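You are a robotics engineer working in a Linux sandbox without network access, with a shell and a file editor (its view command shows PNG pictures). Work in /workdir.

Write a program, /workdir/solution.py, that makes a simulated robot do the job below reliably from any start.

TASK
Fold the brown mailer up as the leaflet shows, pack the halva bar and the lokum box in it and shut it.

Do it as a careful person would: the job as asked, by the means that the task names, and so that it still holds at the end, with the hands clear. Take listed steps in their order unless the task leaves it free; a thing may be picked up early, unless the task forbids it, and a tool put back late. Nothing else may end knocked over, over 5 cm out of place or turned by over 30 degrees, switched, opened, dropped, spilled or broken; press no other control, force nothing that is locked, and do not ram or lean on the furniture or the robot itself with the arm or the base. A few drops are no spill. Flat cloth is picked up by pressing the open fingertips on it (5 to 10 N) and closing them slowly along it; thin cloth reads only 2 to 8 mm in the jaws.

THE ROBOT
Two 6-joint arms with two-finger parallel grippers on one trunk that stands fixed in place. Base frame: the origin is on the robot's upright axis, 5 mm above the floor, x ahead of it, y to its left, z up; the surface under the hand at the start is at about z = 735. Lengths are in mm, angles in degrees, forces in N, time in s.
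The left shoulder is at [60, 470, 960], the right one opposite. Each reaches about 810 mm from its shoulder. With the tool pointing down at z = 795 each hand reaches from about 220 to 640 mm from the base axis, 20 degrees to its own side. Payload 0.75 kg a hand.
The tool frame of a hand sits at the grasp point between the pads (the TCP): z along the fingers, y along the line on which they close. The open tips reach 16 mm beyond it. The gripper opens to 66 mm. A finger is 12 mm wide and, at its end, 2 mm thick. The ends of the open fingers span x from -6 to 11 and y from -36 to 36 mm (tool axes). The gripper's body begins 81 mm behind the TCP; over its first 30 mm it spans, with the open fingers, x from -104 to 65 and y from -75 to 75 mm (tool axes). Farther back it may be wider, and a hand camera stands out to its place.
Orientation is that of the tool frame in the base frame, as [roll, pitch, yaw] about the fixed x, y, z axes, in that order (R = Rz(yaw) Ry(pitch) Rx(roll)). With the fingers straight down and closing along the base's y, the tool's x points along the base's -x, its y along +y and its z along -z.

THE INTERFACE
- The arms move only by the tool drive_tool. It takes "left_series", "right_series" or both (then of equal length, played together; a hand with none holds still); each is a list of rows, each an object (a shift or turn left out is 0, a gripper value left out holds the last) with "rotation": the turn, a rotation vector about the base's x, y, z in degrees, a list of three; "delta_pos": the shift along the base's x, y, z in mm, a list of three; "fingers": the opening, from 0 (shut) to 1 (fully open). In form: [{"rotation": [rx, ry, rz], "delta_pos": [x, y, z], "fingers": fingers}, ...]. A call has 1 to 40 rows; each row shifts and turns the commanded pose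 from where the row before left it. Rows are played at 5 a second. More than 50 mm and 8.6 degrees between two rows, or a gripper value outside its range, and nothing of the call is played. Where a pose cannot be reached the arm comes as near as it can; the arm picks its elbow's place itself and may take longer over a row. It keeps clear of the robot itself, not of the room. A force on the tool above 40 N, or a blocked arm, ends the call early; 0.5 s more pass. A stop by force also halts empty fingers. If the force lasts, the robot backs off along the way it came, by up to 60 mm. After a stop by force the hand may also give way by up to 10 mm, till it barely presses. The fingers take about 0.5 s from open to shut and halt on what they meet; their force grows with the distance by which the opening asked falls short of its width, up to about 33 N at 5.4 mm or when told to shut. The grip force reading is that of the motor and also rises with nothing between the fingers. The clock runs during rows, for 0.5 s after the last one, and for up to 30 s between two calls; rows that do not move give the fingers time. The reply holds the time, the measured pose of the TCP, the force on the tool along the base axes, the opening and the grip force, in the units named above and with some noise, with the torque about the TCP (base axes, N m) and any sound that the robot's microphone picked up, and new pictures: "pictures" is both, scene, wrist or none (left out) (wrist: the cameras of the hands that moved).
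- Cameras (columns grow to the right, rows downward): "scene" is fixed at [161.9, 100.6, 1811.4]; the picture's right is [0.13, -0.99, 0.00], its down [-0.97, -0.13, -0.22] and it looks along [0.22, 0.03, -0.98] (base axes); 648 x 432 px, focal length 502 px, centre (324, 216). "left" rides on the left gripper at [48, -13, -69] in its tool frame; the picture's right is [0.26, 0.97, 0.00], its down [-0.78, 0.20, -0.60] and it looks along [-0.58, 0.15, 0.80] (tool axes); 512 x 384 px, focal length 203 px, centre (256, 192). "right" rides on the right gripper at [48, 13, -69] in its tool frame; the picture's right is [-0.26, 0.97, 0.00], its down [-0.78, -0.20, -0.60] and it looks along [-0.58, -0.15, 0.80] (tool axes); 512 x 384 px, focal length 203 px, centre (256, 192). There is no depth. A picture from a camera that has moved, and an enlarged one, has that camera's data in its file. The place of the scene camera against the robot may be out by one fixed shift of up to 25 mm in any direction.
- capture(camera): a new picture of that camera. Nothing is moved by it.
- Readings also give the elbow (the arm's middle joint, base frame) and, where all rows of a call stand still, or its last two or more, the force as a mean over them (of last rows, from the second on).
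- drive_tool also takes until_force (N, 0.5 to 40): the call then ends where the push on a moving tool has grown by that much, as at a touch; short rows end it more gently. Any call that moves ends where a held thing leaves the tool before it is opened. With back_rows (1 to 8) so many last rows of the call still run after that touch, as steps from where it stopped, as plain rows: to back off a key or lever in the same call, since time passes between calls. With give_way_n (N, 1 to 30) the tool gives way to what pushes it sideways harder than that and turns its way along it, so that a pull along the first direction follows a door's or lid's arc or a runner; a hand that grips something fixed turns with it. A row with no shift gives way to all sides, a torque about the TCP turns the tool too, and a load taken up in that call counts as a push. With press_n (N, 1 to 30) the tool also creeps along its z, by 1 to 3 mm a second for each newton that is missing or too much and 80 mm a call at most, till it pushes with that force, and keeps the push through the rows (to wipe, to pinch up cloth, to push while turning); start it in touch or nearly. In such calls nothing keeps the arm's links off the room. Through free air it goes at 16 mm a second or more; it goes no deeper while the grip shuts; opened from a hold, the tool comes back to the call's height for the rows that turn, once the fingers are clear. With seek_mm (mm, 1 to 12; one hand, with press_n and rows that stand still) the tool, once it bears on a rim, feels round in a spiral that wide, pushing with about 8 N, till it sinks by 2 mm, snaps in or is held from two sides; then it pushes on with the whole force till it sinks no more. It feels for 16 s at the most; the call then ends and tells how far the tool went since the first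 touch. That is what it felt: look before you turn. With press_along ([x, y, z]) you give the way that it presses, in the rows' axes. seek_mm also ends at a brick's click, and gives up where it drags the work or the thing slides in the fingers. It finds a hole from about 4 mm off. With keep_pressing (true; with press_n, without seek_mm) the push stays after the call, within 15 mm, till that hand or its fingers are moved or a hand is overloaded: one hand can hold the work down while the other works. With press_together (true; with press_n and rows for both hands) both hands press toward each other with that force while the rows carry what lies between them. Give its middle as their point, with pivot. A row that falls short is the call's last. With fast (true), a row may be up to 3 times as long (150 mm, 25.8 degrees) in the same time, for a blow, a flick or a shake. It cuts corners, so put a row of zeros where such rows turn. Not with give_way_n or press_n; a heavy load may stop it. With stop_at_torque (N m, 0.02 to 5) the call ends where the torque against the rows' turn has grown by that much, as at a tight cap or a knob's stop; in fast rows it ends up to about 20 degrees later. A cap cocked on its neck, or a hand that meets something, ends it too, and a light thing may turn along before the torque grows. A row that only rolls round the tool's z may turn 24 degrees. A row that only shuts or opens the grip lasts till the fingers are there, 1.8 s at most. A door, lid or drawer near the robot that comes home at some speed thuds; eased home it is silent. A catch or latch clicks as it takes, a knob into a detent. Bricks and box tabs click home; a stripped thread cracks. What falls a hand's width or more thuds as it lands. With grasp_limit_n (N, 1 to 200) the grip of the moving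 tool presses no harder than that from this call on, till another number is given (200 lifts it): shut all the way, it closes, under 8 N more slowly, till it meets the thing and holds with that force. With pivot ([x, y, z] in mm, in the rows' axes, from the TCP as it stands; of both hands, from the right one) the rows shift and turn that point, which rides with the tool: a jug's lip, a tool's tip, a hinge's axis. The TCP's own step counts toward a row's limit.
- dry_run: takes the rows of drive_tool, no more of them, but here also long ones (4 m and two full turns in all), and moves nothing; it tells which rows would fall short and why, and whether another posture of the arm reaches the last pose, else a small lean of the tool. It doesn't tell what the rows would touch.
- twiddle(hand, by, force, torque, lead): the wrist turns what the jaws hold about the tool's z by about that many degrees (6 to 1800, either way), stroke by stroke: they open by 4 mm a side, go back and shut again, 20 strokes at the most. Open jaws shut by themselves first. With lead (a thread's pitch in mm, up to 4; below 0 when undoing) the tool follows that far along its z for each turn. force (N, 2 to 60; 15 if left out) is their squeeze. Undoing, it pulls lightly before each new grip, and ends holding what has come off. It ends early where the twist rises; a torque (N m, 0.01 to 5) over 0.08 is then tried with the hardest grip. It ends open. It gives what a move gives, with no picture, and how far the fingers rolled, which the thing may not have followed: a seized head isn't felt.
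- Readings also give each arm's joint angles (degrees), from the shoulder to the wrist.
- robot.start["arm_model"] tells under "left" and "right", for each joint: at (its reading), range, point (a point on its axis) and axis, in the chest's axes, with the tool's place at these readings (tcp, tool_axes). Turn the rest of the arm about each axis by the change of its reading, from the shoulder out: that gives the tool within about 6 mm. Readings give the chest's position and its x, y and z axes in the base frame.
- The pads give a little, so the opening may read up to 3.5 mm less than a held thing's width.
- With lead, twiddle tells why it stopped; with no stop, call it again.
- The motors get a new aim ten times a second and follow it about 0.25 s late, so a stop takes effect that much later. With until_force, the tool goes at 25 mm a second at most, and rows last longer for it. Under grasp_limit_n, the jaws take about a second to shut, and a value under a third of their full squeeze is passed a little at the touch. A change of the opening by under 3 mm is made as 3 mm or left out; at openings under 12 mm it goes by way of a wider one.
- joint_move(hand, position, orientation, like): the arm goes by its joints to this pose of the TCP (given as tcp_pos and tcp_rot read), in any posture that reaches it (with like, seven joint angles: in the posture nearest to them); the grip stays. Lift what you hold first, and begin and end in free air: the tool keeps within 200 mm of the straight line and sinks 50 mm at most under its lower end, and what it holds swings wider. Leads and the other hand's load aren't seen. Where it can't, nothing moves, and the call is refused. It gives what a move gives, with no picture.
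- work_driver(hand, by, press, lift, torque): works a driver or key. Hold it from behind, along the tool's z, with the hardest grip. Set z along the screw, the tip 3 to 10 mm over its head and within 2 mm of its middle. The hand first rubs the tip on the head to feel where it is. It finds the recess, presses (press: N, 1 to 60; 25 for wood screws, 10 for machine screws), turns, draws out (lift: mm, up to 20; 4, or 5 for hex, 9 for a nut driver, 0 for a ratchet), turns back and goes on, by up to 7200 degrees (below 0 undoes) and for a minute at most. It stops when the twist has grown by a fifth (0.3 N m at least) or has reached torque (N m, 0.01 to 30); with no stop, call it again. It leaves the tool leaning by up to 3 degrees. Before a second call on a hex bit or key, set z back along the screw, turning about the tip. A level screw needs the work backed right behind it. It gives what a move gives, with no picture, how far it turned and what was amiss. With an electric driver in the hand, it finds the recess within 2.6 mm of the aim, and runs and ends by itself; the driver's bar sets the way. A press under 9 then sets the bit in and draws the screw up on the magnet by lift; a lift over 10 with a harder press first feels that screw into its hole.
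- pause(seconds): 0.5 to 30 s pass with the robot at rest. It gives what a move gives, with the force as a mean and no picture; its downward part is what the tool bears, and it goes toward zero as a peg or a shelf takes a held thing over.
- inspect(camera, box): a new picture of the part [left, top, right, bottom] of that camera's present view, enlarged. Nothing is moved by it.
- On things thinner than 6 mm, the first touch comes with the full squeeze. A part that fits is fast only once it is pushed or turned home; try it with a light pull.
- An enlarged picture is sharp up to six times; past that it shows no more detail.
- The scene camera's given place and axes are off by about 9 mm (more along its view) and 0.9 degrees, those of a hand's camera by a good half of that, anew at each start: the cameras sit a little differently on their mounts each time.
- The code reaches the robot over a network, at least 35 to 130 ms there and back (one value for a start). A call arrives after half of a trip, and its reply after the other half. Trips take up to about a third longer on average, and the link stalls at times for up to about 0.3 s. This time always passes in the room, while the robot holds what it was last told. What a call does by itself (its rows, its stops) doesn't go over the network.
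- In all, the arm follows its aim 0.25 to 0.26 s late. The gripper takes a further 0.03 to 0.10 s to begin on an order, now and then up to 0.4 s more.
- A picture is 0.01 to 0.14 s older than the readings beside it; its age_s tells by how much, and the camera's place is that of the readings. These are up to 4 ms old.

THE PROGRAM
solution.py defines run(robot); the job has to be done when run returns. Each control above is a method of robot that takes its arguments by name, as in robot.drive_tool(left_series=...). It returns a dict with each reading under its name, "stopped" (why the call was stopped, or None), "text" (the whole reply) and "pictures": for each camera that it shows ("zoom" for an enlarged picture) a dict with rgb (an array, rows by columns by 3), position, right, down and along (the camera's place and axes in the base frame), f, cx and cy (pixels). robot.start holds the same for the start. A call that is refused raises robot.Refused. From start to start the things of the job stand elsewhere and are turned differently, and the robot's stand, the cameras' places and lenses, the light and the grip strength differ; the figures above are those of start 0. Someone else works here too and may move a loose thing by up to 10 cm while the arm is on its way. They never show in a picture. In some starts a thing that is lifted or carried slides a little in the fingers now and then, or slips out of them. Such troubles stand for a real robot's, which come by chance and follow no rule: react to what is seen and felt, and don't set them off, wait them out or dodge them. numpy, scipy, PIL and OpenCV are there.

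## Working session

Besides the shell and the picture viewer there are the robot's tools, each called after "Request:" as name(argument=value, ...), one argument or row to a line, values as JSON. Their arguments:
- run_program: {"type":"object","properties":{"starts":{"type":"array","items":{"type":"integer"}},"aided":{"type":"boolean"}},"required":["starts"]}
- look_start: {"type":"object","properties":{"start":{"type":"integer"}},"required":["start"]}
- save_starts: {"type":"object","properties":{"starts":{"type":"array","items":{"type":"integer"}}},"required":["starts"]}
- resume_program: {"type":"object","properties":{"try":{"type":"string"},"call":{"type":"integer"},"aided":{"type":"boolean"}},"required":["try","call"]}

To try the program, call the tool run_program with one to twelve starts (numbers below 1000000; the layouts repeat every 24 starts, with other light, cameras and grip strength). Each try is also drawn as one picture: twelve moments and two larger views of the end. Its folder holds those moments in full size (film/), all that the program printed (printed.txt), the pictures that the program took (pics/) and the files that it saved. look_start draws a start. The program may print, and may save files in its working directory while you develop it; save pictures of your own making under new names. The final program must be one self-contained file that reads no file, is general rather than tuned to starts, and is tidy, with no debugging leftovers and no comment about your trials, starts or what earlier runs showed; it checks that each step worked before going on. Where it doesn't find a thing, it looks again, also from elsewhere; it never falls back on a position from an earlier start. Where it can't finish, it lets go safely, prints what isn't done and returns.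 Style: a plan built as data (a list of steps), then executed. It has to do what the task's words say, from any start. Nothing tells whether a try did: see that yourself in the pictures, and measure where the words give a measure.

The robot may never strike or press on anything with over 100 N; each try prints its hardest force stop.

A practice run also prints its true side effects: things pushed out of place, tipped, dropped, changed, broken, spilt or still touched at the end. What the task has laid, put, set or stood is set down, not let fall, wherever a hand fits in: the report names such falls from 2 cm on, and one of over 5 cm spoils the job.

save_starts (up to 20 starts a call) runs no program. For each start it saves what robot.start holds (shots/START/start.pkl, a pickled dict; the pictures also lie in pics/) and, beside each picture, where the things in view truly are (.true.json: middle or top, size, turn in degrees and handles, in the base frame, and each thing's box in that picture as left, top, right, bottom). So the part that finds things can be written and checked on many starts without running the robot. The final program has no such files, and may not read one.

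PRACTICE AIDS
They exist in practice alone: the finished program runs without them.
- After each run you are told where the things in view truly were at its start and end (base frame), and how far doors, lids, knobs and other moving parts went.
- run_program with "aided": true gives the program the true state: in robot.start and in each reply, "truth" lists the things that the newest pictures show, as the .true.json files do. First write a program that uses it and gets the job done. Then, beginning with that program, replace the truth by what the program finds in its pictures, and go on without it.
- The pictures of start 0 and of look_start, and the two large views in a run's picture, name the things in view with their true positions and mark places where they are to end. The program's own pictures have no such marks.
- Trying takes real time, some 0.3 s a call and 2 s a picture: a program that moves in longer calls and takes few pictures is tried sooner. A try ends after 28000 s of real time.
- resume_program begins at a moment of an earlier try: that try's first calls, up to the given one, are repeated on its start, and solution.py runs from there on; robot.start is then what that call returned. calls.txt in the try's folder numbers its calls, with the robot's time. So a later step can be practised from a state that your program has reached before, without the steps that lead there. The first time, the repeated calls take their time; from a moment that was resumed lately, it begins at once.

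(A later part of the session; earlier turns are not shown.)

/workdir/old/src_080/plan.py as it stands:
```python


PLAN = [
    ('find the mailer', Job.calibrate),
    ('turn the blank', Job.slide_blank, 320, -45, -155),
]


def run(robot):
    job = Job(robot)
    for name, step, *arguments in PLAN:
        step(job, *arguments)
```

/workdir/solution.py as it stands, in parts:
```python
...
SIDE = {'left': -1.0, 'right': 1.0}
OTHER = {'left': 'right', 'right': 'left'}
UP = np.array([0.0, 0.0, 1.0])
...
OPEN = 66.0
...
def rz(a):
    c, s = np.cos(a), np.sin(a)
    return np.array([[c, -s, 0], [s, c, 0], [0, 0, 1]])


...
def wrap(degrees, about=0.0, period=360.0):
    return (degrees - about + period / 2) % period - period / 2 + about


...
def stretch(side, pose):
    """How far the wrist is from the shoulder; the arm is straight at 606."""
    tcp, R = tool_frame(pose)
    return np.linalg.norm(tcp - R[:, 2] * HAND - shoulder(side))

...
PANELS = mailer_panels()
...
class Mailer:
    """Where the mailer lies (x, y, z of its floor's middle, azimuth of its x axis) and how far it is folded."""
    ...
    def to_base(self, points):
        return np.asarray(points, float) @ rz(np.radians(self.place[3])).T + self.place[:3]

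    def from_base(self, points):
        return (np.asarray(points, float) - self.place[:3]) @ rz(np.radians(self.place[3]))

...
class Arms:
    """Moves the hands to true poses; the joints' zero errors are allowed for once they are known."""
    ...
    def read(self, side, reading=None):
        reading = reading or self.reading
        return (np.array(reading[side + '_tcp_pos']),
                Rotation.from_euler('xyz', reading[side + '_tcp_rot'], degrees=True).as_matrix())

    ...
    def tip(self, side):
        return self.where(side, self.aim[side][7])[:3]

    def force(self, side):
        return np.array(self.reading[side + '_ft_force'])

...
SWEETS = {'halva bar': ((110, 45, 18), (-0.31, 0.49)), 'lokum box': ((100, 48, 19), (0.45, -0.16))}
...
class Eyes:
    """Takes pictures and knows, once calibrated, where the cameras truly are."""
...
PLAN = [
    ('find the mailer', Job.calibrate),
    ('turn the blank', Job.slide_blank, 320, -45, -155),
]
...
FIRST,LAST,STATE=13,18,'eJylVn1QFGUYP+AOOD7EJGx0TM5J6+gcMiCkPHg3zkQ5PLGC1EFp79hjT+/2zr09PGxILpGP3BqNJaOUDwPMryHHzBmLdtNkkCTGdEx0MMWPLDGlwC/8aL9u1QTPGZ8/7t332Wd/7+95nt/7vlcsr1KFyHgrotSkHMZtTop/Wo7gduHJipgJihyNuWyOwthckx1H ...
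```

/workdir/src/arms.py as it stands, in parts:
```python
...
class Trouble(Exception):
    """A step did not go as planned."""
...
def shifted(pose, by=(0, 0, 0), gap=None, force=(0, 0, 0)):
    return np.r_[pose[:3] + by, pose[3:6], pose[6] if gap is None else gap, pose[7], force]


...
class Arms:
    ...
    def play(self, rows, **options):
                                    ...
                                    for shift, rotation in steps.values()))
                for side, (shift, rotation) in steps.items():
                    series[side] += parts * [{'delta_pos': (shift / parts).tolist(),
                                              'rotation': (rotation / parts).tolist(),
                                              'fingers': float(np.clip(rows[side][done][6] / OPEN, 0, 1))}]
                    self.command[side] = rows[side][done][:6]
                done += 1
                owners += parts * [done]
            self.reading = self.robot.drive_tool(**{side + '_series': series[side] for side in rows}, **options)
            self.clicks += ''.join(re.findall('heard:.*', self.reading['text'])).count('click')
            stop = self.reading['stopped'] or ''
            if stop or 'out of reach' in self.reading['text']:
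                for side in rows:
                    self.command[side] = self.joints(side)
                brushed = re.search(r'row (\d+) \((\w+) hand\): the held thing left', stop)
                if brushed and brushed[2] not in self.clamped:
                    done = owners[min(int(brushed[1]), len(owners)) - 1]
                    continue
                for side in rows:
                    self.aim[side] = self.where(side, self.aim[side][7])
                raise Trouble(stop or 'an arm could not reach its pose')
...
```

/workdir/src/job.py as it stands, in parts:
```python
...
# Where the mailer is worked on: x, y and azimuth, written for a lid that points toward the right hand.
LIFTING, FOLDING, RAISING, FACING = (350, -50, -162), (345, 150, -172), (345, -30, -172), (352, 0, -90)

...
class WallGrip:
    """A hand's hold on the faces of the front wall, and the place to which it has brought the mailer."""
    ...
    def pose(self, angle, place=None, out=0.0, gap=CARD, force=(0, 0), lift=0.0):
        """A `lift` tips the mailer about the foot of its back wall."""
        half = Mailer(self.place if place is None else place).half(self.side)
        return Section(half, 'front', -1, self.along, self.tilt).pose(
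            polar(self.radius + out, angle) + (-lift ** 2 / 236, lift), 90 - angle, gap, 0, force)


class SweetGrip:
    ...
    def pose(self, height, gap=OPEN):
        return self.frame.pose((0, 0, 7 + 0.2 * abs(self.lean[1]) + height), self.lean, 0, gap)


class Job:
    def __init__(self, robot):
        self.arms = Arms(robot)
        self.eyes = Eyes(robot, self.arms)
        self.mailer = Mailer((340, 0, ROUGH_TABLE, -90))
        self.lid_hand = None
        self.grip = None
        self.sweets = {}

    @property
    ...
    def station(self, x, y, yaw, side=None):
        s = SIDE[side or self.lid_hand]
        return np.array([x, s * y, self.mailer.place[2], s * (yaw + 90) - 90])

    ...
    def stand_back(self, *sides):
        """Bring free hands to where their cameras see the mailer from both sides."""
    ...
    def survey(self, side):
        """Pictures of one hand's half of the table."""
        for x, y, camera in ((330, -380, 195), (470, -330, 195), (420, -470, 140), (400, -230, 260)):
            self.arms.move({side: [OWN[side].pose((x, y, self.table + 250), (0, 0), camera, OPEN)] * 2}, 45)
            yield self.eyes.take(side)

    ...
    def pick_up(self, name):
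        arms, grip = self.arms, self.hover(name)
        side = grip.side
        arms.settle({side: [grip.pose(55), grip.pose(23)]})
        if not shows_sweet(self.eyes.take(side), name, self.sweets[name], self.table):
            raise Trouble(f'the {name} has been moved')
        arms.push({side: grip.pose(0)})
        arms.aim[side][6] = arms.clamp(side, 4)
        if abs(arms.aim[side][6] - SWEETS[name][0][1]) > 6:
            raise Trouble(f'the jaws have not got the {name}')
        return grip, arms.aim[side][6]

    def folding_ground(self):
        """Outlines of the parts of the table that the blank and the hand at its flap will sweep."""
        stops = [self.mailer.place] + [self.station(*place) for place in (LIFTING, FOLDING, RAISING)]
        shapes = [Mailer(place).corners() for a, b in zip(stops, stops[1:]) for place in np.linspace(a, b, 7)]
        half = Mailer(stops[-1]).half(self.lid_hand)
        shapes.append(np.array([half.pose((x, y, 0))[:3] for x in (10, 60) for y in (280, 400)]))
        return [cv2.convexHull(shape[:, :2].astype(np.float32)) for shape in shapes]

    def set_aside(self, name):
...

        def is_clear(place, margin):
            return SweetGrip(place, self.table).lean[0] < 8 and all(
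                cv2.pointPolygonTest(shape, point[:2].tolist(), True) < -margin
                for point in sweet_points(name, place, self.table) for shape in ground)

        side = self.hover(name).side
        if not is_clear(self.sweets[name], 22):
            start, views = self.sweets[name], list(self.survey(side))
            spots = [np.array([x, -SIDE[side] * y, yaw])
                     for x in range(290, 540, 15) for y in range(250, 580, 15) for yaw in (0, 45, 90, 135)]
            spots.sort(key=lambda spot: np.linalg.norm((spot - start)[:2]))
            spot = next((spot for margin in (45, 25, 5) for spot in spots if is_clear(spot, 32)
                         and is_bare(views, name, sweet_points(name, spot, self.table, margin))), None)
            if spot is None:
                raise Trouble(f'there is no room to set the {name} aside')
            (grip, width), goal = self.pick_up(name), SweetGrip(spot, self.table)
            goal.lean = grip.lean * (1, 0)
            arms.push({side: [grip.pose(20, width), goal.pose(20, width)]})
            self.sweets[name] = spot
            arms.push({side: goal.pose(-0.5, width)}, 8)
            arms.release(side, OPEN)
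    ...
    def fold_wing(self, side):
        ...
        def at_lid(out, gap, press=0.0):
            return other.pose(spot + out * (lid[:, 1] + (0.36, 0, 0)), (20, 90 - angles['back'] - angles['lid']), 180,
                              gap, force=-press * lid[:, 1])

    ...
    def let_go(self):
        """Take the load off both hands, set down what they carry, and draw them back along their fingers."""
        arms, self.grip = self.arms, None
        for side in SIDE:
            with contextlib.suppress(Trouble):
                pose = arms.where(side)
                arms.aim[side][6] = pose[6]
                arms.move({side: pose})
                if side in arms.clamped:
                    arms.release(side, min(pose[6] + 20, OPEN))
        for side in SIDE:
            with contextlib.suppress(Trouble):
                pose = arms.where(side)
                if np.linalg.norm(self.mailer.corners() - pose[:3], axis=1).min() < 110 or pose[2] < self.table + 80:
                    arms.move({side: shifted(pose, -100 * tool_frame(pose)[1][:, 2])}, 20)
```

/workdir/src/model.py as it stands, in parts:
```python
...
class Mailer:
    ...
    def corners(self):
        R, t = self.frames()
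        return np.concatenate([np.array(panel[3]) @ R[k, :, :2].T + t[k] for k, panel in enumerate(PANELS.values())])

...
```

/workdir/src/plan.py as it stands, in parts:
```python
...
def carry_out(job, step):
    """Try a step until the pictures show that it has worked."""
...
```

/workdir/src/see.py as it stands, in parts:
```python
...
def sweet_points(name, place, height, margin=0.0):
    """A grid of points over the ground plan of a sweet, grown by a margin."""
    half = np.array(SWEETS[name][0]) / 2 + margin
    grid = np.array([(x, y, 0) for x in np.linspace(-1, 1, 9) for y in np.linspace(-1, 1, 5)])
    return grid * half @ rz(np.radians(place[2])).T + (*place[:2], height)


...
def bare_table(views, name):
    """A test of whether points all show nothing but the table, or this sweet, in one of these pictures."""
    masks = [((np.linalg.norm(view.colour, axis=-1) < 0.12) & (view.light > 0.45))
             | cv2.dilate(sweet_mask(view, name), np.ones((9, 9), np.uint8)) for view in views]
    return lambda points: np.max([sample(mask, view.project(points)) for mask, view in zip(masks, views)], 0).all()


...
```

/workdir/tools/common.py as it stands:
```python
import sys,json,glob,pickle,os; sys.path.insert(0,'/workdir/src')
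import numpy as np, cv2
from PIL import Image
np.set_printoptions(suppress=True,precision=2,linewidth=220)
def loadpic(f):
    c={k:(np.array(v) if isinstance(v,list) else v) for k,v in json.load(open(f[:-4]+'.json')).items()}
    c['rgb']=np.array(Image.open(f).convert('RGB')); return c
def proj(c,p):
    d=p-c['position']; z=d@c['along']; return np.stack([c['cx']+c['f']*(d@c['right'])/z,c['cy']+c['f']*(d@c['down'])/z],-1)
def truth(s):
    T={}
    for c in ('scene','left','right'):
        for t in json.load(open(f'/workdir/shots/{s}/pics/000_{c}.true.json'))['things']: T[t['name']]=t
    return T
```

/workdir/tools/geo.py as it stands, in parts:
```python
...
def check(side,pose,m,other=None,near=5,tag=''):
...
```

```bash
cd /workdir && python3 - <<'EOF'
j=open('src/job.py').read()
j=j.replace("start, views = self.sweets[name], list(self.survey(side))","start, is_bare = self.sweets[name], bare_table(list(self.survey(side)), name)")
j=j.replace("is_bare(views, name, sweet_points(name, spot, self.table, margin))","is_bare(sweet_points(name, spot, self.table, margin))")
open('src/job.py','w').write(j)
EOF
cat > exp/hooks.py <<'EOF'

import pickle,builtins,traceback,time,base64,zlib
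_LOG=open('out.txt','w'); _MV=open('moves.txt','w')
def print(*a):
    builtins.print(*a,file=_LOG,flush=True); builtins.print(*a,file=_MV,flush=True)
def mprint(*a): builtins.print(*a,file=_MV,flush=True)
np.set_printoptions(suppress=True,precision=1,linewidth=200)
A=lambda *v: np.array(v,float)
def short(n): return ''.join(w[0].upper() if w in SIDE else w[0] if (w in('front','back') and 'ear' in n) else w[:2].capitalize() if ' ' in n else w for w in n.split())
def true_name(n):
    n=n.replace('brown mailer ','')
    for a,b in ((' wall top',' top'),(' wall',''),('lid wing','wing'),('tuck flap','flap')): n=n.replace(a,b)
    return n
class Proxy:
    def __init__(s,robot,n=0):
        s._r=robot; s.n=n; s.start=robot.start; s.Refused=robot.Refused; s.angles={}; s.place=None; s.tilt=0; s.things={}; s.seen={}; s.told={}; s.pic=0; s.note(robot.start)
    def note(s,r):
        for t in r.get('truth',[]) if r.get('pictures') else []:
            k=true_name(t['name']); s.things[k]=t; s.seen[k]=s.n
            if 'now' in t: s.angles[k]=t['now']
            if t['name']=='brown mailer': s.place=np.r_[t['centre'],wrap(t['yaw'],-90)]; s.tilt=t['tilt']
    def __getattr__(s,name):
        f=getattr(s._r,name)
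        def call(**kw):
            s.n+=1; r=f(**kw); s.note(r); s.pic+=name in('capture','inspect')
            if name=='drive_tool':
                ex=[l[:150] for l in r['text'].split('\n') if not l.startswith(('time_s','left_','right_','chest','stops so far','left joints','right joints'))]
                if ex: print('   !',s.n,*ex)
            return r
        return call
    def tell(s,tag='',age=3):
        if s.place is None: return
        new={k:f'{s.angles[k]:.0f}'+'?'*(s.seen.get(k,-9)<=s.n-age) for k in PANELS if k in s.angles}
        print(s.n,' T',tag,s.place.astype(int),'?'*(s.seen['brown mailer']<=s.n-age)+(f'tilt{s.tilt}' if s.tilt else ''),' '.join(f'{short(k)}={v}' for k,v in new.items() if abs(s.angles[k]-s.told.get(k,0))>1.6))
        s.told.update({k:v for k,v in s.angles.items() if abs(v-s.told.get(k,0))>1.6})
        for k in SWEETS:
            if k in s.things:
                t=s.things[k]; p=A(*t['centre'],t['yaw'],t['tilt'])
                if np.abs(p-s.told.get(k,0)).max()>2.5: print('      ',k,p.astype(int)); s.told[k]=p
_push,_clamp,_take=Arms.push,Arms.clamp,Eyes.take
def push(s,paths,*a,**kw):
    try: _push(s,paths,*a,**kw)
    finally: mprint(s.robot.n,*[f"{h[0]} {JOB.mailer.from_base(s.tip(h))} e{(s.tip(h)-s.aim[h][:3])@_R()} F{s.force(h)@_R()} w{s.reading[h+'_width']}" for h in paths])
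    if WATCH and STEP in WATCH: snap('.')
def clamp(s,h,*a):
    w=_clamp(s,h,*a); mprint(s.robot.n,'clamp',h,a,w,s.reading[h+'_finger_force']); return w
def take(s,*a):
    v=_take(s,*a); v.pic=s.robot.pic; REC['pics'][v.pic]=dict(name=v.name,position=v.position,axes=v.axes,step=STEP,n=s.robot.n,joints=v.name in SIDE and {k:x for k,x in s.arms.reading.items() if k.startswith(('left_','right_'))}); return v
def _R(): return rz(np.radians(JOB.mailer.place[3]))
Arms.push,Arms.clamp,Eyes.take=push,clamp,take
REC=dict(pics={},looks=[]); STEP=0; WATCH=()
def snap(tag='',cam='scene',at=(0,0,30),radius=220):
    v=JOB.eyes.take(cam,JOB.mailer.to_base(at),radius) if cam=='scene' else JOB.eyes.take(cam)
    ROBOT.tell(tag,1)
_track=track
def track(mailer,views,expected,*a):
    r=ROBOT; r.tell()
    if r.place is not None and not hasattr(JOB,'off'): JOB.off=mailer.place-r.place; print('off',JOB.off)
    REC['looks'].append(dict(step=STEP,n=r.n,pics=[v.pic for v in views],before=(mailer.place.copy(),dict(mailer.angles)),expected=expected,things=dict(r.things),seen=dict(r.seen),off=getattr(JOB,'off',None),hands={h:JOB.arms.where(h) for h in SIDE}))
    if TRUTH: return Mailer(np.r_[r.place[:2]+JOB.off[:2],mailer.place[2],r.place[3]+JOB.off[3]],r.angles)
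    t=time.process_time(); m=_track(mailer,views,expected,*a); REC['looks'][-1]['found']=(m.place.copy(),dict(m.angles))
    if r.place is None: print(r.n,' S',m.place.round().astype(int),' '.join(f'{short(k)}={m[k]:.0f}' for k in PANELS if abs(m[k]-mailer[k])>3))
    else:
        e=m.place-r.place-JOB.off; bad=' '.join(f'{short(k)}={m[k]:.0f}({r.angles[k]:.0f})' for k in r.angles if abs(m[k]-r.angles[k])>6)
        if bad or np.abs(e).max()>2: print('      SEEN',e,bad)
    mprint('track time',round(time.process_time()-t,1)); return m
def state(job):
    return dict(arms={k:v for k,v in vars(job.arms).items() if k not in('robot','reading')},error=job.eyes.error,white=job.eyes.white,mailer=(job.mailer.place,job.mailer.angles),grip=job.grip and vars(job.grip),
        extra={k:v for k,v in vars(job).items() if k not in('robot','arms','eyes','mailer','grip','carried')},n=ROBOT.n,angles=ROBOT.angles)
def run(robot):
    global JOB,ROBOT,STEP
    st=pickle.loads(zlib.decompress(base64.b64decode(STATE))) if STATE else None
    ROBOT=robot=Proxy(robot,st['n'] if st else 0); JOB=job=Job(robot); states={}
    if st:
        vars(job.arms).update(st['arms']); job.eyes.error=st['error']; job.eyes.white=st['white']; job.mailer=Mailer(*st['mailer']); vars(job).update(st['extra'])
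        job.grip=st['grip'] and WallGrip(**st['grip']); robot.angles={**st['angles'],**robot.angles}
    for STEP,step in list(enumerate(PLAN))[FIRST:LAST]:
        print(f'== {STEP} {step.name} (call {robot.n}, {job.arms.reading.get("time_s")} s)')
        try: ok=carry_out(job,step._replace(tries=min(step.tries,TRIES) if step.tries==3 else step.tries))
        except Exception as e: ok=False; print(traceback.format_exc()[-900:])
        REC['white']=job.eyes.white; pickle.dump(REC,open('rec.pkl','wb'))
        if not ok: print('FAILED',STEP,step.name); builtins.print('FAILED',STEP,step.name); break
        states[STEP+1]=pickle.dumps(state(job)); pickle.dump(states,open('states.pkl','wb'))
    print('end',robot.n,job.arms.reading.get('time_s'))
EOF
cat > tools/build.py <<'EOF'
"""build.py [first[:last]] [run folder to resume from] [NAME=value ...] [extra.py] ; 'final' builds the plain program.  TRUTH=1 (look by truth) TRIES=3 WATCH=(steps,)"""
import sys,pickle,base64,zlib,glob,os
a=sys.argv[1:]
src=''.join(open(f'/workdir/src/{m}.py').read() for m in('kin','model','arms','see','track','job','plan'))
if a[:1]!=['final']:
    rng=(a[0] if a else '0').split(':'); first=int(rng[0]); last=int(rng[1]) if len(rng)>1 else None
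    st=''
    src+=open('/workdir/exp/hooks.py').read()+'TRUTH=0; TRIES=3\n'
    for x in a[1:]:
        if x.endswith('.py'): src+=open(x).read()
        elif '=' in x: src+=x+'\n'
        else:
            d=glob.glob(f'/workdir/runs/{x}' if '_' in x else f'/workdir/runs/{x}*')[0]; S=pickle.load(open(d+'/states.pkl','rb')); b=S[max(k for k in S if k<=first)]; st=base64.b64encode(zlib.compress(b)).decode(); print('resume',os.path.basename(d),'call',pickle.loads(b)['n'])
    src+=f'\nFIRST,LAST,STATE={first},{last},{st!r}\n'
compile(src,'solution.py','exec'); open('/workdir/solution.py','w').write(src)
EOF
cat > tools/fake.py <<'EOF'
"""fake.py "<code>" : runs job steps against a fake robot, checking clearances and joint limits along the paths (Q=1: only limits)"""
from geo import *
import sys,builtins,io
for m_ in('track','job','plan'): exec(open(f'/workdir/src/{m_}.py').read())
Q=0
class FA:
    def __init__(s): s.aim={h:OWN[h].pose((330,-300,900),(0,-10),240,OPEN) for h in SIDE}; s.reading={'left_width':8,'right_width':8}; s.clamped={}; s.clicks=0
    def move(s,paths,*a):
        paths={h:np.atleast_2d(p) for h,p in paths.items()}
        for i in range(max(map(len,paths.values()))):
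            for h,p in paths.items(): s.aim[h]=p[min(i,len(p)-1)].copy()
            for h in paths:
                o=io.StringIO()
                with contextlib.redirect_stdout(o): check(h,s.aim[h],job.mailer,s.aim[OTHER[h]],near=6,tag=str(job.mailer.from_base(s.aim[h][:3]).round().astype(int)))
                t=o.getvalue()
                if not Q or 'LIMIT' in t or 'OTHER' in t or '/table' in t or stretch(h,s.aim[h])>575: print(t[:150].rstrip())
    settle=push=move
    def where(s,h,f=0): return s.aim[h]
    def clamp(s,h,f,o=0): s.clamped[h]=0; return 45
    def grip_card(s,h,l=1): s.clamped[h]=0
    def release(s,h,g): s.clamped.pop(h,None)
    def wait(s,t): pass
job=Job.__new__(Job); job.arms=FA(); job.grip=None; job.sweets={}; job.lid_hand='right'
def look(self,e=()): self.mailer.angles.update(e); self.stand_back()
Job.look=look
E0={f'{h} {w}':90 for h in SIDE for w in('front ear','back ear','outer','top','inner')}
job.mailer=Mailer((350,0,743,-90),{'front':86,'back':86,**E0})
def steps(*ks):
    for k in ks: s=PLAN[k]; print('==',k,s.name); s.action(job,*s.arguments); job.look({n:v[1] for n,v in s.folds.items()})
exec(sys.argv[1])
EOF
python3 tools/fake.py "
Q=1; job.lid_hand='left'; job.mailer=Mailer((350,50,738,-18)); steps(*range(4,16),*range(18,22))"
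```

```text
== 4 lift the edge of the front wall
[ -35 -123   -2] l q [69, 67, 36, -1, 78, 51] LIMIT str592 minX203 f+/front -2
[ -35 -123   -1] l q [68, 65, 41, 1, 74, 50] LIMIT str586 minX204 f+/front -2
[ -35 -123   88] l q [69, 65, 23, 0, 92, 51] LIMIT str603 minX201
== 5 lift the edge of the flap
== 6 fold up the front wall
[  27 -224   20] r q [57, 70, 49, -15, 120, 65] LIMIT str574 minX269 rail/table -0; rail/front -13
== 7 raise the back wall
== 8 fold up the back wall
== 9 fold in the left ears
== 10 fold in the right ears
== 11 fold up the right outer wall
== 12 fold up the left outer wall
== 13 lock the left inner wall
== 14 lock the right inner wall
== 15 press the side walls home
== 18 fold in the right wingTraceback (most recent call last):
  File "/workdir/tools/fake.py", line 30, in <module>
    exec(sys.argv[1])
    ~~~~^^^^^^^^^^^^^
  File "<string>", line 2, in <module>
  File "/workdir/tools/fake.py", line 29, in steps
    for k in ks: s=PLAN[k]; print('==',k,s.name); s.action(job,*s.arguments); job.look({n:v[1] for n,v in s.folds.items()})
                                                  ~~~~~~~~^^^^^^^^^^^^^^^^^^
  File "<string>", line 514, in fold_wing
  File "<string>", line 505, in at_lid
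KeyError: 'lid'
```

```bash
cd /workdir && sed -i "s/(20, 90 - angles\['back'\] - angles\['lid'\]), 180,/(20, 90 - azimuth(lid[1:, 1])), 180,/" src/job.py && python3 tools/fake.py "
def q(h,p): return np.degrees(inverse(h,*tool_frame(p),LIKE[h])).round().astype(int)[[1,4]].tolist(),int(stretch(h,p))
for z in (730,750):
  for X,Y in ((350,-50),(350,-75),(340,-85)):
    m=Mailer((X,Y,z,-162)); S=Section(m.half('right'),'front',1,35); g=WallGrip('left',m.place,-35,10,38); F=Section(m.half('right'),'flap',-1,35)
    print(z,X,Y,q('right',S.pose((65,0),2.6,66,1)),q('right',S.pose((0,0),-55,55,-1)),q('left',g.pose(36)),q('left',g.pose(60)),'flap',q('right',F.pose((0,0),-55,50,-1)))
  for X,Y,yaw,t in ((345,150,-172,10),(345,170,-172,10),(335,165,-172,10),(345,165,-172,0),(345,165,-172,-10),(345,165,-160,10)):
    g=WallGrip('left',np.array((X,Y,z,yaw)),-35,t,38); print('  ',X,Y,yaw,t,[q('left',g.pose(a)) for a in (105,140,149)], Mailer((X,Y,z,yaw),{'front':90}).corners()[:,0].min().round())
"; python3 tools/fake.py "
Q=1; steps(*range(18,22))"; grep -h "folded" -B1 runs/061*/out.txt | cut -c1-130
```

```text
730 350 -50 ([57, 67], 555) ([46, 46], 435) ([39, -38], 351) ([35, 22], 416) flap ([48, 79], 451)
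730 350 -75 ([52, 62], 532) ([44, 47], 417) ([40, -35], 370) ([37, 23], 437) flap ([46, 76], 432)
730 340 -85 ([49, 59], 519) ([43, 47], 404) ([40, -34], 373) ([38, 23], 440) flap ([45, 74], 418)
   345 150 -172 10 [([34, 65], 436), ([62, 107], 550), ([71, 119], 575)] 116.0
   345 170 -172 10 [([32, 63], 422), ([58, 104], 534), ([67, 114], 558)] 116.0
   335 165 -172 10 [([31, 63], 418), ([58, 103], 532), ([66, 114], 557)] 106.0
   345 165 -172 0 [([29, 57], 405), ([56, 99], 524), ([65, 110], 550)] 116.0
   345 165 -172 -10 [([27, 52], 387), ([55, 96], 512), ([63, 106], 539)] 116.0
   345 165 -160 10 [([32, 63], 425), ([61, 108], 548), ([71, 121], 574)] 116.0
750 350 -50 ([55, 69], 555) ([43, 46], 432) ([35, -36], 346) ([32, 24], 416) flap ([45, 80], 447)
750 350 -75 ([50, 64], 532) ([41, 47], 414) ([37, -33], 366) ([35, 25], 437) flap ([43, 77], 428)
750 340 -85 ([47, 61], 519) ([40, 47], 400) ([37, -32], 369) ([35, 25], 440) flap ([42, 76], 415)
   345 150 -172 10 [([31, 68], 437), ([59, 109], 548), ([68, 120], 571)] 116.0
   345 170 -172 10 [([29, 66], 423), ([56, 105], 531), ([64, 116], 555)] 116.0
   335 165 -172 10 [([29, 66], 419), ([55, 105], 530), ([64, 116], 554)] 106.0
   345 165 -172 0 [([27, 60], 407), ([54, 101], 522), ([62, 112], 547)] 116.0
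   345 165 -172 -10 [([25, 55], 389), ([52, 97], 510), ([60, 108], 536)] 116.0
   345 165 -160 10 [([30, 66], 426), ([59, 110], 546), ([68, 122], 571)] 116.0
== 18 fold in the right wing
== 19 fold in the left wing
== 20 fold the flap
== 21 shut the lid
      l [ 35.8 -24.5  24. ] e [0.8 1.9 4.5] [-0.1 -0.8] F [  6.6 -11.9  14.3] w 2.9
78   TRUE folded [ 349.  144.  739. -175.]  front=145 back=0 LfEa=-20 RfEa=-20
--
      l [ 34.7 -23.5  24. ] e [-0.3  2.9  4.4] [ 0.  -0.8] F [  5.6 -12.8  15. ] w 2.7
94   TRUE folded [ 342.  145.  739. -174.]  front=145 back=0 LfEa=-21 RfEa=-21
--
      l [ 37.  -23.5  23.1] e [2.  2.9 3.5] [ 0.1 -0.9] F [  6.4 -11.1  15.5] w 3.2
79   TRUE folded [ 347.  140.  751. -174.]  front=144 back=0 LfEa=-18 RfEa=-18
--
      l [ 36.1 -21.8  24.6] e [1.1 4.6 5. ] [ 0.2 -1.3] F [ 5.3 -9.2 14.4] w 2.7
87   TRUE folded [ 344.  143.  750. -174.]  front=145 back=0 LfEa=-19 RfEa=-19
```

```bash
cd /workdir && python3 tools/fake.py "
for h,pl in (('right',(350,-50,738,-162)),('left',(350,50,738,-18))):
    m=Mailer(pl); S=Section(m.half(h),'front',1,35); p=S.pose((65,0),2.6,66,1); print(p,tool_frame(p)[0],stretch(h,p))
Q=0; job.lid_hand='left'; job.mailer=Mailer((350,50,738,-18)); steps(4)"
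```

```text
[ 278.39   57.12  738.     -0.8     2.47 -162.     66.      1.      0.      0.      0.  ] [291.21  27.38 755.48] 555.1910138341336
[278.39 -57.12 738.    -0.8   -2.47 162.    66.    -1.     0.     0.     0.  ] [291.21 -27.38 755.48] 555.1910138341336
== 4 lift the edge of the front wall
[ -35 -124   90] l q [66, 48, 55, -2, 78, 48]  str562 minX219
[ -35 -124    4] l q [66, 55, 59, -2, 68, 48]  str555 minX219 f+/floor 5; f+/front 5; f-/front 2
[ -35 -124   -2] l q [66, 56, 59, -2, 67, 48]  str555 minX219 f+/floor -0; f+/front -0; f-/front 3
[ -35 -123   -2] l q [66, 56, 59, -2, 67, 48]  str554 minX219 f+/floor 0; f+/front 0; f-/front 2
[ -35 -123   -2] l q [69, 67, 36, -1, 78, 51] LIMIT str592 minX203 f+/front -2
[ -35 -123   -1] l q [68, 65, 41, 1, 74, 50] LIMIT str586 minX204 f+/front -2
[ -35 -123   -1] l q [67, 60, 50, 4, 65, 48]  str572 minX207 f+/front -2
[ -35 -123   -1] l q [63, 52, 68, 19, 47, 34]  str533 minX214 f+/front -3
[ -35 -123    0] l q [54, 49, 90, 90, 42, -38]  str467 minX232 f+/front -3
[ -35 -123    0] l q [59, 48, 81, 47, 36, 6]  str498 minX222 f+/front -3
[ -35 -123    0] l q [61, 49, 75, 35, 39, 19]  str515 minX216 f+/front -3
[ -35 -123   11] l q [64, 52, 65, 18, 50, 36]  str540 minX211
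[ -35 -123   88] l q [69, 65, 23, 0, 92, 51] LIMIT str603 minX201
[-116  310  184] l q [-7, -6, 130, 38, 67, -100]  str311 minX258
[  41 -175  184] r q [38, 6, 114, 40, 44, -62]  str379 minX258
[-116  310  184] l q [-7, -6, 130, 38, 67, -100]  str311 minX258
[  41 -175  184] r q [38, 6, 114, 40, 44, -62]  str379 minX258
```

```bash
cd /workdir && python3 - <<'EOF'
j=open('src/job.py').read()
j=j.replace("(350, -50, -162), (345, 150, -172)","(350, -60, -162), (345, 165, -172)")
j=j.replace('''        stops = [self.mailer.place] + [self.station(*place) for place in (LIFTING, FOLDING, RAISING)]
        shapes = [Mailer(place).corners() for a, b in zip(stops, stops[1:]) for place in np.linspace(a, b, 7)]
        half = Mailer(stops[-1]).half(self.lid_hand)
''','''        lifting, folding, raising = (self.station(*place) for place in (LIFTING, FOLDING, RAISING))
        shapes = [Mailer(place, {'front': front}).corners()
                  for start, end, front in ((self.mailer.place, lifting, 0), (raising, folding, 75))
                  for place in np.linspace(start, end, 7)]
        half = Mailer(raising).half(self.lid_hand)
''')
j=j.replace('''        self.grip = None
        self.sweets = {}
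''','''        self.grip = None
        self.sweets, self.carried = {}, None
''')
j=j.replace('''        return grip, arms.aim[side][6]
''','''        self.carried = grip
        return grip, arms.aim[side][6]
''')
j=j.replace('''                arms.move({side: pose})
                if side in arms.clamped:
                    arms.release(side, min(pose[6] + 20, OPEN))
''','''                arms.move({side: pose})
                if side in arms.clamped and 38 < pose[6] < 55 and self.carried and pose[2] > self.table + 15:
                    arms.move({side: [shifted(pose, (self.table + 95 - pose[2]) * UP),
                                      *(self.carried.pose(z, pose[6]) for z in (88, 0))]}, 20)
            with contextlib.suppress(Trouble):
                if side in arms.clamped:
                    arms.release(side, min(pose[6] + 20, OPEN))
''')
open('src/job.py','w').write(j)
a=open('src/arms.py').read()
a=a.replace('''            self.reading = self.robot.drive_tool(**{side + '_series': series[side] for side in rows}, **options)
''','''            try:
                self.reading = self.robot.drive_tool(**{side + '_series': series[side] for side in rows}, **options)
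            except self.robot.Refused as refusal:
                raise Trouble(str(refusal)) from refusal
''')
open('src/arms.py','w').write(a)
EOF
python3 tools/build.py 0 TRUTH=1 TRIES=2
```

```text
(no output)
```

Request:
run_program(
  starts=[10,20,3,13],
  aided=true,
)

```text
start 10: the program ran to its end; ended at 939 s after 467 calls; force stops 1, the hardest at 51 N; side effects: sweet box right side is still touched; picture: runs/081_start10/film.png
truly, at the start (base frame, mm): brown mailer middle [340.0, 82.0, 747.0], turned -35.0 degrees; halva bar middle [287.0, 400.0, 754.0], turned 12.0 degrees; brown mailer inside top [342.0, 85.0, 748.0], turned -35.0 degrees; lokum box middle [521.0, -186.0, 755.0], turned 170.0 degrees; brown mailer left back ear middle [291.0, 223.0, 747.0], turned to 0.0 degrees (shut 90.0, open 0.0); brown mailer left lid wing middle [352.0, 291.0, 747.0], turned to 0.0 degrees (shut 90.0, open 0.0); brown mailer back wall middle [391.0, 155.0, 747.0], turned to -0.0 degrees (shut 90.0, open 0.0); brown mailer lid middle [441.0, 227.0, 747.0], turned to -0.0 degrees (shut 90.0, open 0.0); brown mailer left outer wall middle [234.0, 155.0, 747.0], turned to -0.0 degrees (shut 90.0, open 0.0); brown mailer left wall top middle [206.0, 175.0, 747.0], turned to 0.0 degrees (shut 90.0, open 0.0); brown mailer tuck flap middle [489.0, 297.0, 747.0], turned to -0.0 degrees (shut 90.0, open 0.0); brown mailer left inner wall middle [179.0, 194.0, 747.0], turned to 0.0 degrees (shut 90.0, open 0.0); brown mailer right lid wing middle [532.0, 166.0, 747.0], turned to 0.0 degrees (shut 90.0, open 0.0); brown mailer right back ear middle [490.0, 85.0, 747.0], turned to 0.0 degrees (shut 90.0, open 0.0); brown mailer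 left front ear middle [190.0, 78.0, 747.0], turned to -0.0 degrees (shut 90.0, open 0.0); brown mailer front wall middle [289.0, 8.0, 747.0], turned to 0.0 degrees (shut 90.0, open 0.0)
truly, at the end (base frame, mm): brown mailer middle [268.0, 101.0, 747.0], turned -113.0 degrees; halva bar middle [261.0, 97.0, 757.0], turned -108.0 degrees; brown mailer inside top [272.0, 100.0, 748.0], turned -113.0 degrees; lokum box middle [495.0, -313.0, 755.0], turned -178.0 degrees; brown mailer left lid wing middle [362.0, 181.0, 866.0], turned to 0.2 degrees (shut 90.0, open 0.0); brown mailer right lid wing middle [277.0, -21.0, 866.0], turned to 1.4 degrees (shut 90.0, open 0.0); brown mailer left wall top middle [305.0, 189.0, 808.0], turned to 85.4 degrees (shut 90.0, open 0.0); brown mailer left outer wall middle [306.0, 192.0, 778.0], turned to 89.6 degrees (shut 90.0, open 0.0); brown mailer left front ear middle [275.0, 202.0, 776.0], turned to 89.5 degrees (shut 90.0, open 0.0); brown mailer left inner wall middle [304.0, 186.0, 779.0], turned to 94.0 degrees (shut 90.0, open 0.0); brown mailer tuck flap middle [315.0, 82.0, 949.0], turned to 3.2 degrees (shut 90.0, open 0.0); brown mailer right wall top middle [232.0, 13.0, 808.0], turned to 91.0 degrees (shut 90.0, open 0.0); brown mailer lid middle [320.0, 80.0, 865.0], turned to 1.8 degrees (shut 90.0, open 0.0); brown mailer right outer wall middle [230.0, 10.0, 778.0], turned to 89.6 degrees (shut 90.0, open 0.0); brown mailer right inner wall middle [233.0, 17.0, 778.0], turned to 88.3 degrees (shut 90.0, open 0.0); brown mailer front wall middle [214.0, 124.0, 777.0], turned to 89.5 degrees (shut 90.0, open 0.0)
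truly, parts that move: brown mailer left back ear turns from 90 (shut) to 0 (open) degrees: 0 at the start, 0 to 146.3 on the way, 89.5 at the end; brown mailer left lid wing turns from 90 (shut) to 0 (open) degrees: 0 at the start, 0 to 0.3 on the way, 0.2 at the end; brown mailer back wall turns from 90 (shut) to 0 (open) degrees: -0 at the start, -0 to 127.8 on the way, 90.6 at the end; brown mailer lid turns from 90 (shut) to 0 (open) degrees: -0 at the start, -2.1 to 6.4 on the way, 1.8 at the end; brown mailer left outer wall turns from 90 (shut) to 0 (open) degrees: -0 at the start, -0 to 90.7 on the way, 89.6 at the end; brown mailer left wall top turns from 90 (shut) to 0 (open) degrees: 0 at the start, -1.1 to 93.5 on the way, 85.4 at the end; brown mailer tuck flap turns from 90 (shut) to 0 (open) degrees: -0 at the start, -27.8 to 56.2 on the way, 3.2 at the end; brown mailer left inner wall turns from 90 (shut) to 0 (open) degrees: 0 at the start, -0.4 to 111.8 on the way, 94 at the end
FAILED 17 pack the lokum box

start 20: the program ran to its end; ended at 134 s after 77 calls; force stops 0; side effects: none; picture: runs/081_start20/film.png
truly, at the start (base frame, mm): brown mailer middle [313.0, 22.0, 738.0], turned -127.0 degrees; halva bar middle [425.0, 334.0, 746.0], turned -53.0 degrees; brown mailer inside top [316.0, 20.0, 740.0], turned -127.0 degrees; lokum box middle [284.0, -313.0, 746.0], turned -42.0 degrees; brown mailer right back ear middle [309.0, -127.0, 738.0], turned to 0.0 degrees (shut 90.0, open 0.0); brown mailer right lid wing middle [388.0, -173.0, 738.0], turned to 0.0 degrees (shut 90.0, open 0.0); brown mailer right outer wall middle [235.0, -80.0, 738.0], turned to -0.0 degrees (shut 90.0, open 0.0); brown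 mailer back wall middle [384.0, -32.0, 738.0], turned to -0.0 degrees (shut 90.0, open 0.0); brown mailer right wall top middle [214.0, -107.0, 738.0], turned to 0.0 degrees (shut 90.0, open 0.0); brown mailer lid middle [454.0, -85.0, 738.0], turned to -0.0 degrees (shut 90.0, open 0.0); brown mailer front wall middle [242.0, 76.0, 738.0], turned to 0.0 degrees (shut 90.0, open 0.0); brown mailer right inner wall middle [194.0, -134.0, 738.0], turned to 0.0 degrees (shut 90.0, open 0.0); brown mailer left front ear middle [316.0, 172.0, 738.0], turned to -0.0 degrees (shut 90.0, open 0.0); brown mailer left outer wall middle [391.0, 125.0, 738.0], turned to -0.0 degrees (shut 90.0, open 0.0); brown mailer right front ear middle [169.0, -20.0, 738.0], turned to -0.0 degrees (shut 90.0, open 0.0); brown mailer tuck flap middle [521.0, -136.0, 738.0], turned to -0.0 degrees (shut 90.0, open 0.0)
truly, at the end (base frame, mm): brown mailer middle [313.0, 22.0, 738.0], turned -127.0 degrees; halva bar middle [425.0, 334.0, 746.0], turned -53.0 degrees; brown mailer inside top [316.0, 20.0, 740.0], turned -127.0 degrees; lokum box middle [284.0, -313.0, 746.0], turned -42.0 degrees; brown mailer left front ear middle [316.0, 172.0, 738.0], turned to -0.0 degrees (shut 90.0, open 0.0); brown mailer right lid wing middle [388.0, -173.0, 738.0], turned to 0.0 degrees (shut 90.0, open 0.0); brown mailer left inner wall middle [432.0, 178.0, 738.0], turned to 0.0 degrees (shut 90.0, open 0.0); brown mailer left wall top middle [412.0, 152.0, 738.0], turned to 0.0 degrees (shut 90.0, open 0.0); brown mailer right back ear middle [309.0, -127.0, 738.0], turned to 0.0 degrees (shut 90.0, open 0.0); brown mailer left outer wall middle [391.0, 125.0, 738.0], turned to -0.0 degrees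 (shut 90.0, open 0.0); brown mailer right inner wall middle [194.0, -134.0, 738.0], turned to 0.0 degrees (shut 90.0, open 0.0); brown mailer right wall top middle [214.0, -107.0, 738.0], turned to 0.0 degrees (shut 90.0, open 0.0); brown mailer right outer wall middle [235.0, -80.0, 738.0], turned to -0.0 degrees (shut 90.0, open 0.0); brown mailer front wall middle [242.0, 76.0, 738.0], turned to 0.0 degrees (shut 90.0, open 0.0); brown mailer lid middle [454.0, -85.0, 738.0], turned to -0.0 degrees (shut 90.0, open 0.0); brown mailer tuck flap middle [521.0, -136.0, 738.0], turned to -0.0 degrees (shut 90.0, open 0.0)
truly, parts that move: brown mailer right back ear turns from 90 (shut) to 0 (open) degrees: 0 at the start, 0 to 0 on the way, 0 at the end; brown mailer right lid wing turns from 90 (shut) to 0 (open) degrees: 0 at the start, 0 to 0 on the way, 0 at the end; brown mailer right outer wall turns from 90 (shut) to 0 (open) degrees: -0 at the start, -0 to -0 on the way, -0 at the end; brown mailer back wall turns from 90 (shut) to 0 (open) degrees: -0 at the start, -0 to -0 on the way, -0 at the end; brown mailer right wall top turns from 90 (shut) to 0 (open) degrees: 0 at the start, 0 to 0 on the way, 0 at the end; brown mailer lid turns from 90 (shut) to 0 (open) degrees: -0 at the start, -0 to -0 on the way, -0 at the end; brown mailer front wall turns from 90 (shut) to 0 (open) degrees: 0 at the start, 0 to 0 on the way, 0 at the end; brown mailer right inner wall turns from 90 (shut) to 0 (open) degrees: 0 at the start, 0 to 0 on the way, 0 at the end
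FAILED 0 find the mailer

start 3: the program ran to its end; ended at 351 s after 186 calls; force stops 0; side effects: none; picture: runs/081_start3/film.png
truly, at the start (base frame, mm): brown mailer middle [310.0, 43.0, 745.0], turned -81.0 degrees; halva bar middle [455.0, 352.0, 753.0], turned 133.0 degrees; brown mailer inside top [314.0, 44.0, 747.0], turned -81.0 degrees; lokum box middle [572.0, -127.0, 753.0], turned 166.0 degrees; brown mailer left back ear middle [377.0, 177.0, 745.0], turned to 0.0 degrees (shut 90.0, open 0.0); brown mailer left outer wall middle [289.0, 170.0, 745.0], turned to -0.0 degrees (shut 90.0, open 0.0); brown mailer left wall top middle [283.0, 204.0, 745.0], turned to 0.0 degrees (shut 90.0, open 0.0); brown mailer left inner wall middle [277.0, 237.0, 745.0], turned to 0.0 degrees (shut 90.0, open 0.0); brown mailer left lid wing middle [468.0, 181.0, 745.0], turned to 0.0 degrees (shut 90.0, open 0.0); brown mailer back wall middle [398.0, 58.0, 745.0], turned to -0.0 degrees (shut 90.0, open 0.0); brown mailer right front ear middle [243.0, -91.0, 745.0], turned to -0.0 degrees (shut 90.0, open 0.0); brown mailer right outer wall middle [331.0, -84.0, 745.0], turned to -0.0 degrees (shut 90.0, open 0.0); brown mailer right wall top middle [337.0, -117.0, 745.0], turned to 0.0 degrees (shut 90.0, open 0.0); brown mailer lid middle [485.0, 73.0, 745.0], turned to -0.0 degrees (shut 90.0, open 0.0); brown mailer left front ear middle [203.0, 148.0, 745.0], turned to -0.0 degrees (shut 90.0, open 0.0); brown mailer right inner wall middle [342.0, -150.0, 745.0], turned to 0.0 degrees (shut 90.0, open 0.0)
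truly, at the end (base frame, mm): brown mailer middle [310.0, 43.0, 745.0], turned -81.0 degrees; halva bar middle [478.0, 403.0, 753.0], turned 180.0 degrees; brown mailer inside top [314.0, 44.0, 747.0], turned -81.0 degrees; lokum box middle [572.0, -127.0, 753.0], turned 166.0 degrees; brown mailer left inner wall middle [277.0, 237.0, 745.0], turned to 0.0 degrees (shut 90.0, open 0.0); brown mailer right inner wall middle [342.0, -150.0, 745.0], turned to 0.0 degrees (shut 90.0, open 0.0); brown mailer left wall top middle [283.0, 204.0, 745.0], turned to 0.0 degrees (shut 90.0, open 0.0); brown mailer right wall top middle [337.0, -117.0, 745.0], turned to 0.0 degrees (shut 90.0, open 0.0); brown mailer left back ear middle [377.0, 177.0, 745.0], turned to 0.0 degrees (shut 90.0, open 0.0); brown mailer left outer wall middle [289.0, 170.0, 745.0], turned to -0.0 degrees (shut 90.0, open 0.0); brown mailer right outer wall middle [331.0, -84.0, 745.0], turned to -0.0 degrees (shut 90.0, open 0.0); brown mailer right front ear middle [243.0, -91.0, 745.0], turned to -0.0 degrees (shut 90.0, open 0.0); brown mailer right back ear middle [417.0, -62.0, 745.0], turned to 0.0 degrees (shut 90.0, open 0.0); brown mailer left lid wing middle [468.0, 181.0, 745.0], turned to 0.0 degrees (shut 90.0, open 0.0); brown mailer left front ear middle [203.0, 148.0, 745.0], turned to -0.0 degrees (shut 90.0, open 0.0); brown mailer back wall middle [398.0, 58.0, 745.0], turned to -0.0 degrees (shut 90.0, open 0.0)
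truly, parts that move: brown mailer left back ear turns from 90 (shut) to 0 (open) degrees: 0 at the start, 0 to 0 on the way, 0 at the end; brown mailer left outer wall turns from 90 (shut) to 0 (open) degrees: -0 at the start, -0 to -0 on the way, -0 at the end; brown mailer left wall top turns from 90 (shut) to 0 (open) degrees: 0 at the start, 0 to 0 on the way, 0 at the end; brown mailer left inner wall turns from 90 (shut) to 0 (open) degrees: 0 at the start, 0 to 0 on the way, 0 at the end; brown mailer left lid wing turns from 90 (shut) to 0 (open) degrees: 0 at the start, 0 to 0 on the way, 0 at the end; brown mailer back wall turns from 90 (shut) to 0 (open) degrees: -0 at the start, -0 to -0 on the way, -0 at the end; brown mailer right front ear turns from 90 (shut) to 0 (open) degrees: -0 at the start, -0 to -0 on the way, -0 at the end; brown mailer right outer wall turns from 90 (shut) to 0 (open) degrees: -0 at the start, -0 to -0 on the way, -0 at the end
FAILED 2 make room beside the lokum box

start 13: the program ran to its end; ended at 943 s after 450 calls; force stops 0; side effects: none; picture: runs/081_start13/film.png
truly, at the start (base frame, mm): brown mailer middle [305.0, -168.0, 736.0], turned -103.0 degrees; halva bar middle [376.0, 143.0, 743.0], turned -14.0 degrees; brown mailer inside top [308.0, -169.0, 737.0], turned -103.0 degrees; lokum box middle [426.0, -535.0, 744.0], turned 8.0 degrees; brown mailer left front ear middle [247.0, -29.0, 736.0], turned to -0.0 degrees (shut 90.0, open 0.0); brown mailer left outer wall middle [334.0, -42.0, 736.0], turned to -0.0 degrees (shut 90.0, open 0.0); brown mailer left wall top middle [342.0, -9.0, 736.0], turned to 0.0 degrees (shut 90.0, open 0.0); brown mailer left inner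 wall middle [350.0, 23.0, 736.0], turned to 0.0 degrees (shut 90.0, open 0.0); brown mailer front wall middle [218.0, -147.0, 736.0], turned to 0.0 degrees (shut 90.0, open 0.0); brown mailer left back ear middle [418.0, -70.0, 736.0], turned to 0.0 degrees (shut 90.0, open 0.0); brown mailer back wall middle [392.0, -188.0, 736.0], turned to -0.0 degrees (shut 90.0, open 0.0); brown mailer right inner wall middle [259.0, -358.0, 736.0], turned to 0.0 degrees (shut 90.0, open 0.0); brown mailer right wall top middle [267.0, -326.0, 736.0], turned to 0.0 degrees (shut 90.0, open 0.0); brown mailer right outer wall middle [275.0, -293.0, 736.0], turned to -0.0 degrees (shut 90.0, open 0.0); brown mailer left lid wing middle [503.0, -102.0, 736.0], turned to 0.0 degrees (shut 90.0, open 0.0); brown mailer right back ear middle [362.0, -306.0, 736.0], turned to 0.0 degrees (shut 90.0, open 0.0)
truly, at the end (base frame, mm): brown mailer middle [355.0, -29.0, 736.0], turned -92.0 degrees; halva bar middle [346.0, -30.0, 746.0], turned -92.0 degrees; lokum box middle [344.0, -31.0, 765.0], turned 88.0 degrees; brown mailer right lid wing middle [359.0, -115.0, 833.0], turned to 94.3 degrees (shut 90.0, open 0.0); brown mailer right wall top middle [352.0, -125.0, 797.0], turned to 93.4 degrees (shut 90.0, open 0.0); brown mailer left lid wing middle [365.0, 57.0, 833.0], turned to 91.9 degrees (shut 90.0, open 0.0); brown mailer left wall top middle [359.0, 66.0, 797.0], turned to 86.3 degrees (shut 90.0, open 0.0); brown mailer right outer wall middle [351.0, -128.0, 766.0], turned to 89.6 degrees (shut 90.0, open 0.0); brown mailer right front ear middle [318.0, -123.0, 765.0], turned to 89.5 degrees (shut 90.0, open 0.0); brown mailer right inner wall middle [352.0,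 -121.0, 766.0], turned to 85.9 degrees (shut 90.0, open 0.0); brown mailer left outer wall middle [359.0, 69.0, 766.0], turned to 89.6 degrees (shut 90.0, open 0.0); brown mailer left front ear middle [326.0, 67.0, 765.0], turned to 89.5 degrees (shut 90.0, open 0.0); brown mailer left inner wall middle [359.0, 62.0, 767.0], turned to 93.0 degrees (shut 90.0, open 0.0); brown mailer tuck flap middle [323.0, -28.0, 893.0], turned to 56.3 degrees (shut 90.0, open 0.0); brown mailer lid middle [381.0, -30.0, 845.0], turned to 32.1 degrees (shut 90.0, open 0.0); brown mailer front wall middle [296.0, -27.0, 766.0], turned to 89.5 degrees (shut 90.0, open 0.0)
truly, parts that move: brown mailer left front ear turns from 90 (shut) to 0 (open) degrees: -0 at the start, -21.1 to 149 on the way, 89.5 at the end; brown mailer left outer wall turns from 90 (shut) to 0 (open) degrees: -0 at the start, -0 to 90.5 on the way, 89.6 at the end; brown mailer left wall top turns from 90 (shut) to 0 (open) degrees: 0 at the start, 0 to 93.2 on the way, 86.3 at the end; brown mailer left inner wall turns from 90 (shut) to 0 (open) degrees: 0 at the start, 0 to 110.8 on the way, 93 at the end; brown mailer front wall turns from 90 (shut) to 0 (open) degrees: 0 at the start, 0 to 145.6 on the way, 89.5 at the end; brown mailer left back ear turns from 90 (shut) to 0 (open) degrees: 0 at the start, -0.1 to 141.8 on the way, 89.5 at the end; brown mailer back wall turns from 90 (shut) to 0 (open) degrees: -0 at the start, -0.1 to 130.2 on the way, 91.2 at the end; brown mailer right inner wall turns from 90 (shut) to 0 (open) degrees: 0 at the start, -0.2 to 110.9 on the way, 85.9 at the end
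FAILED 20 fold the flap
```

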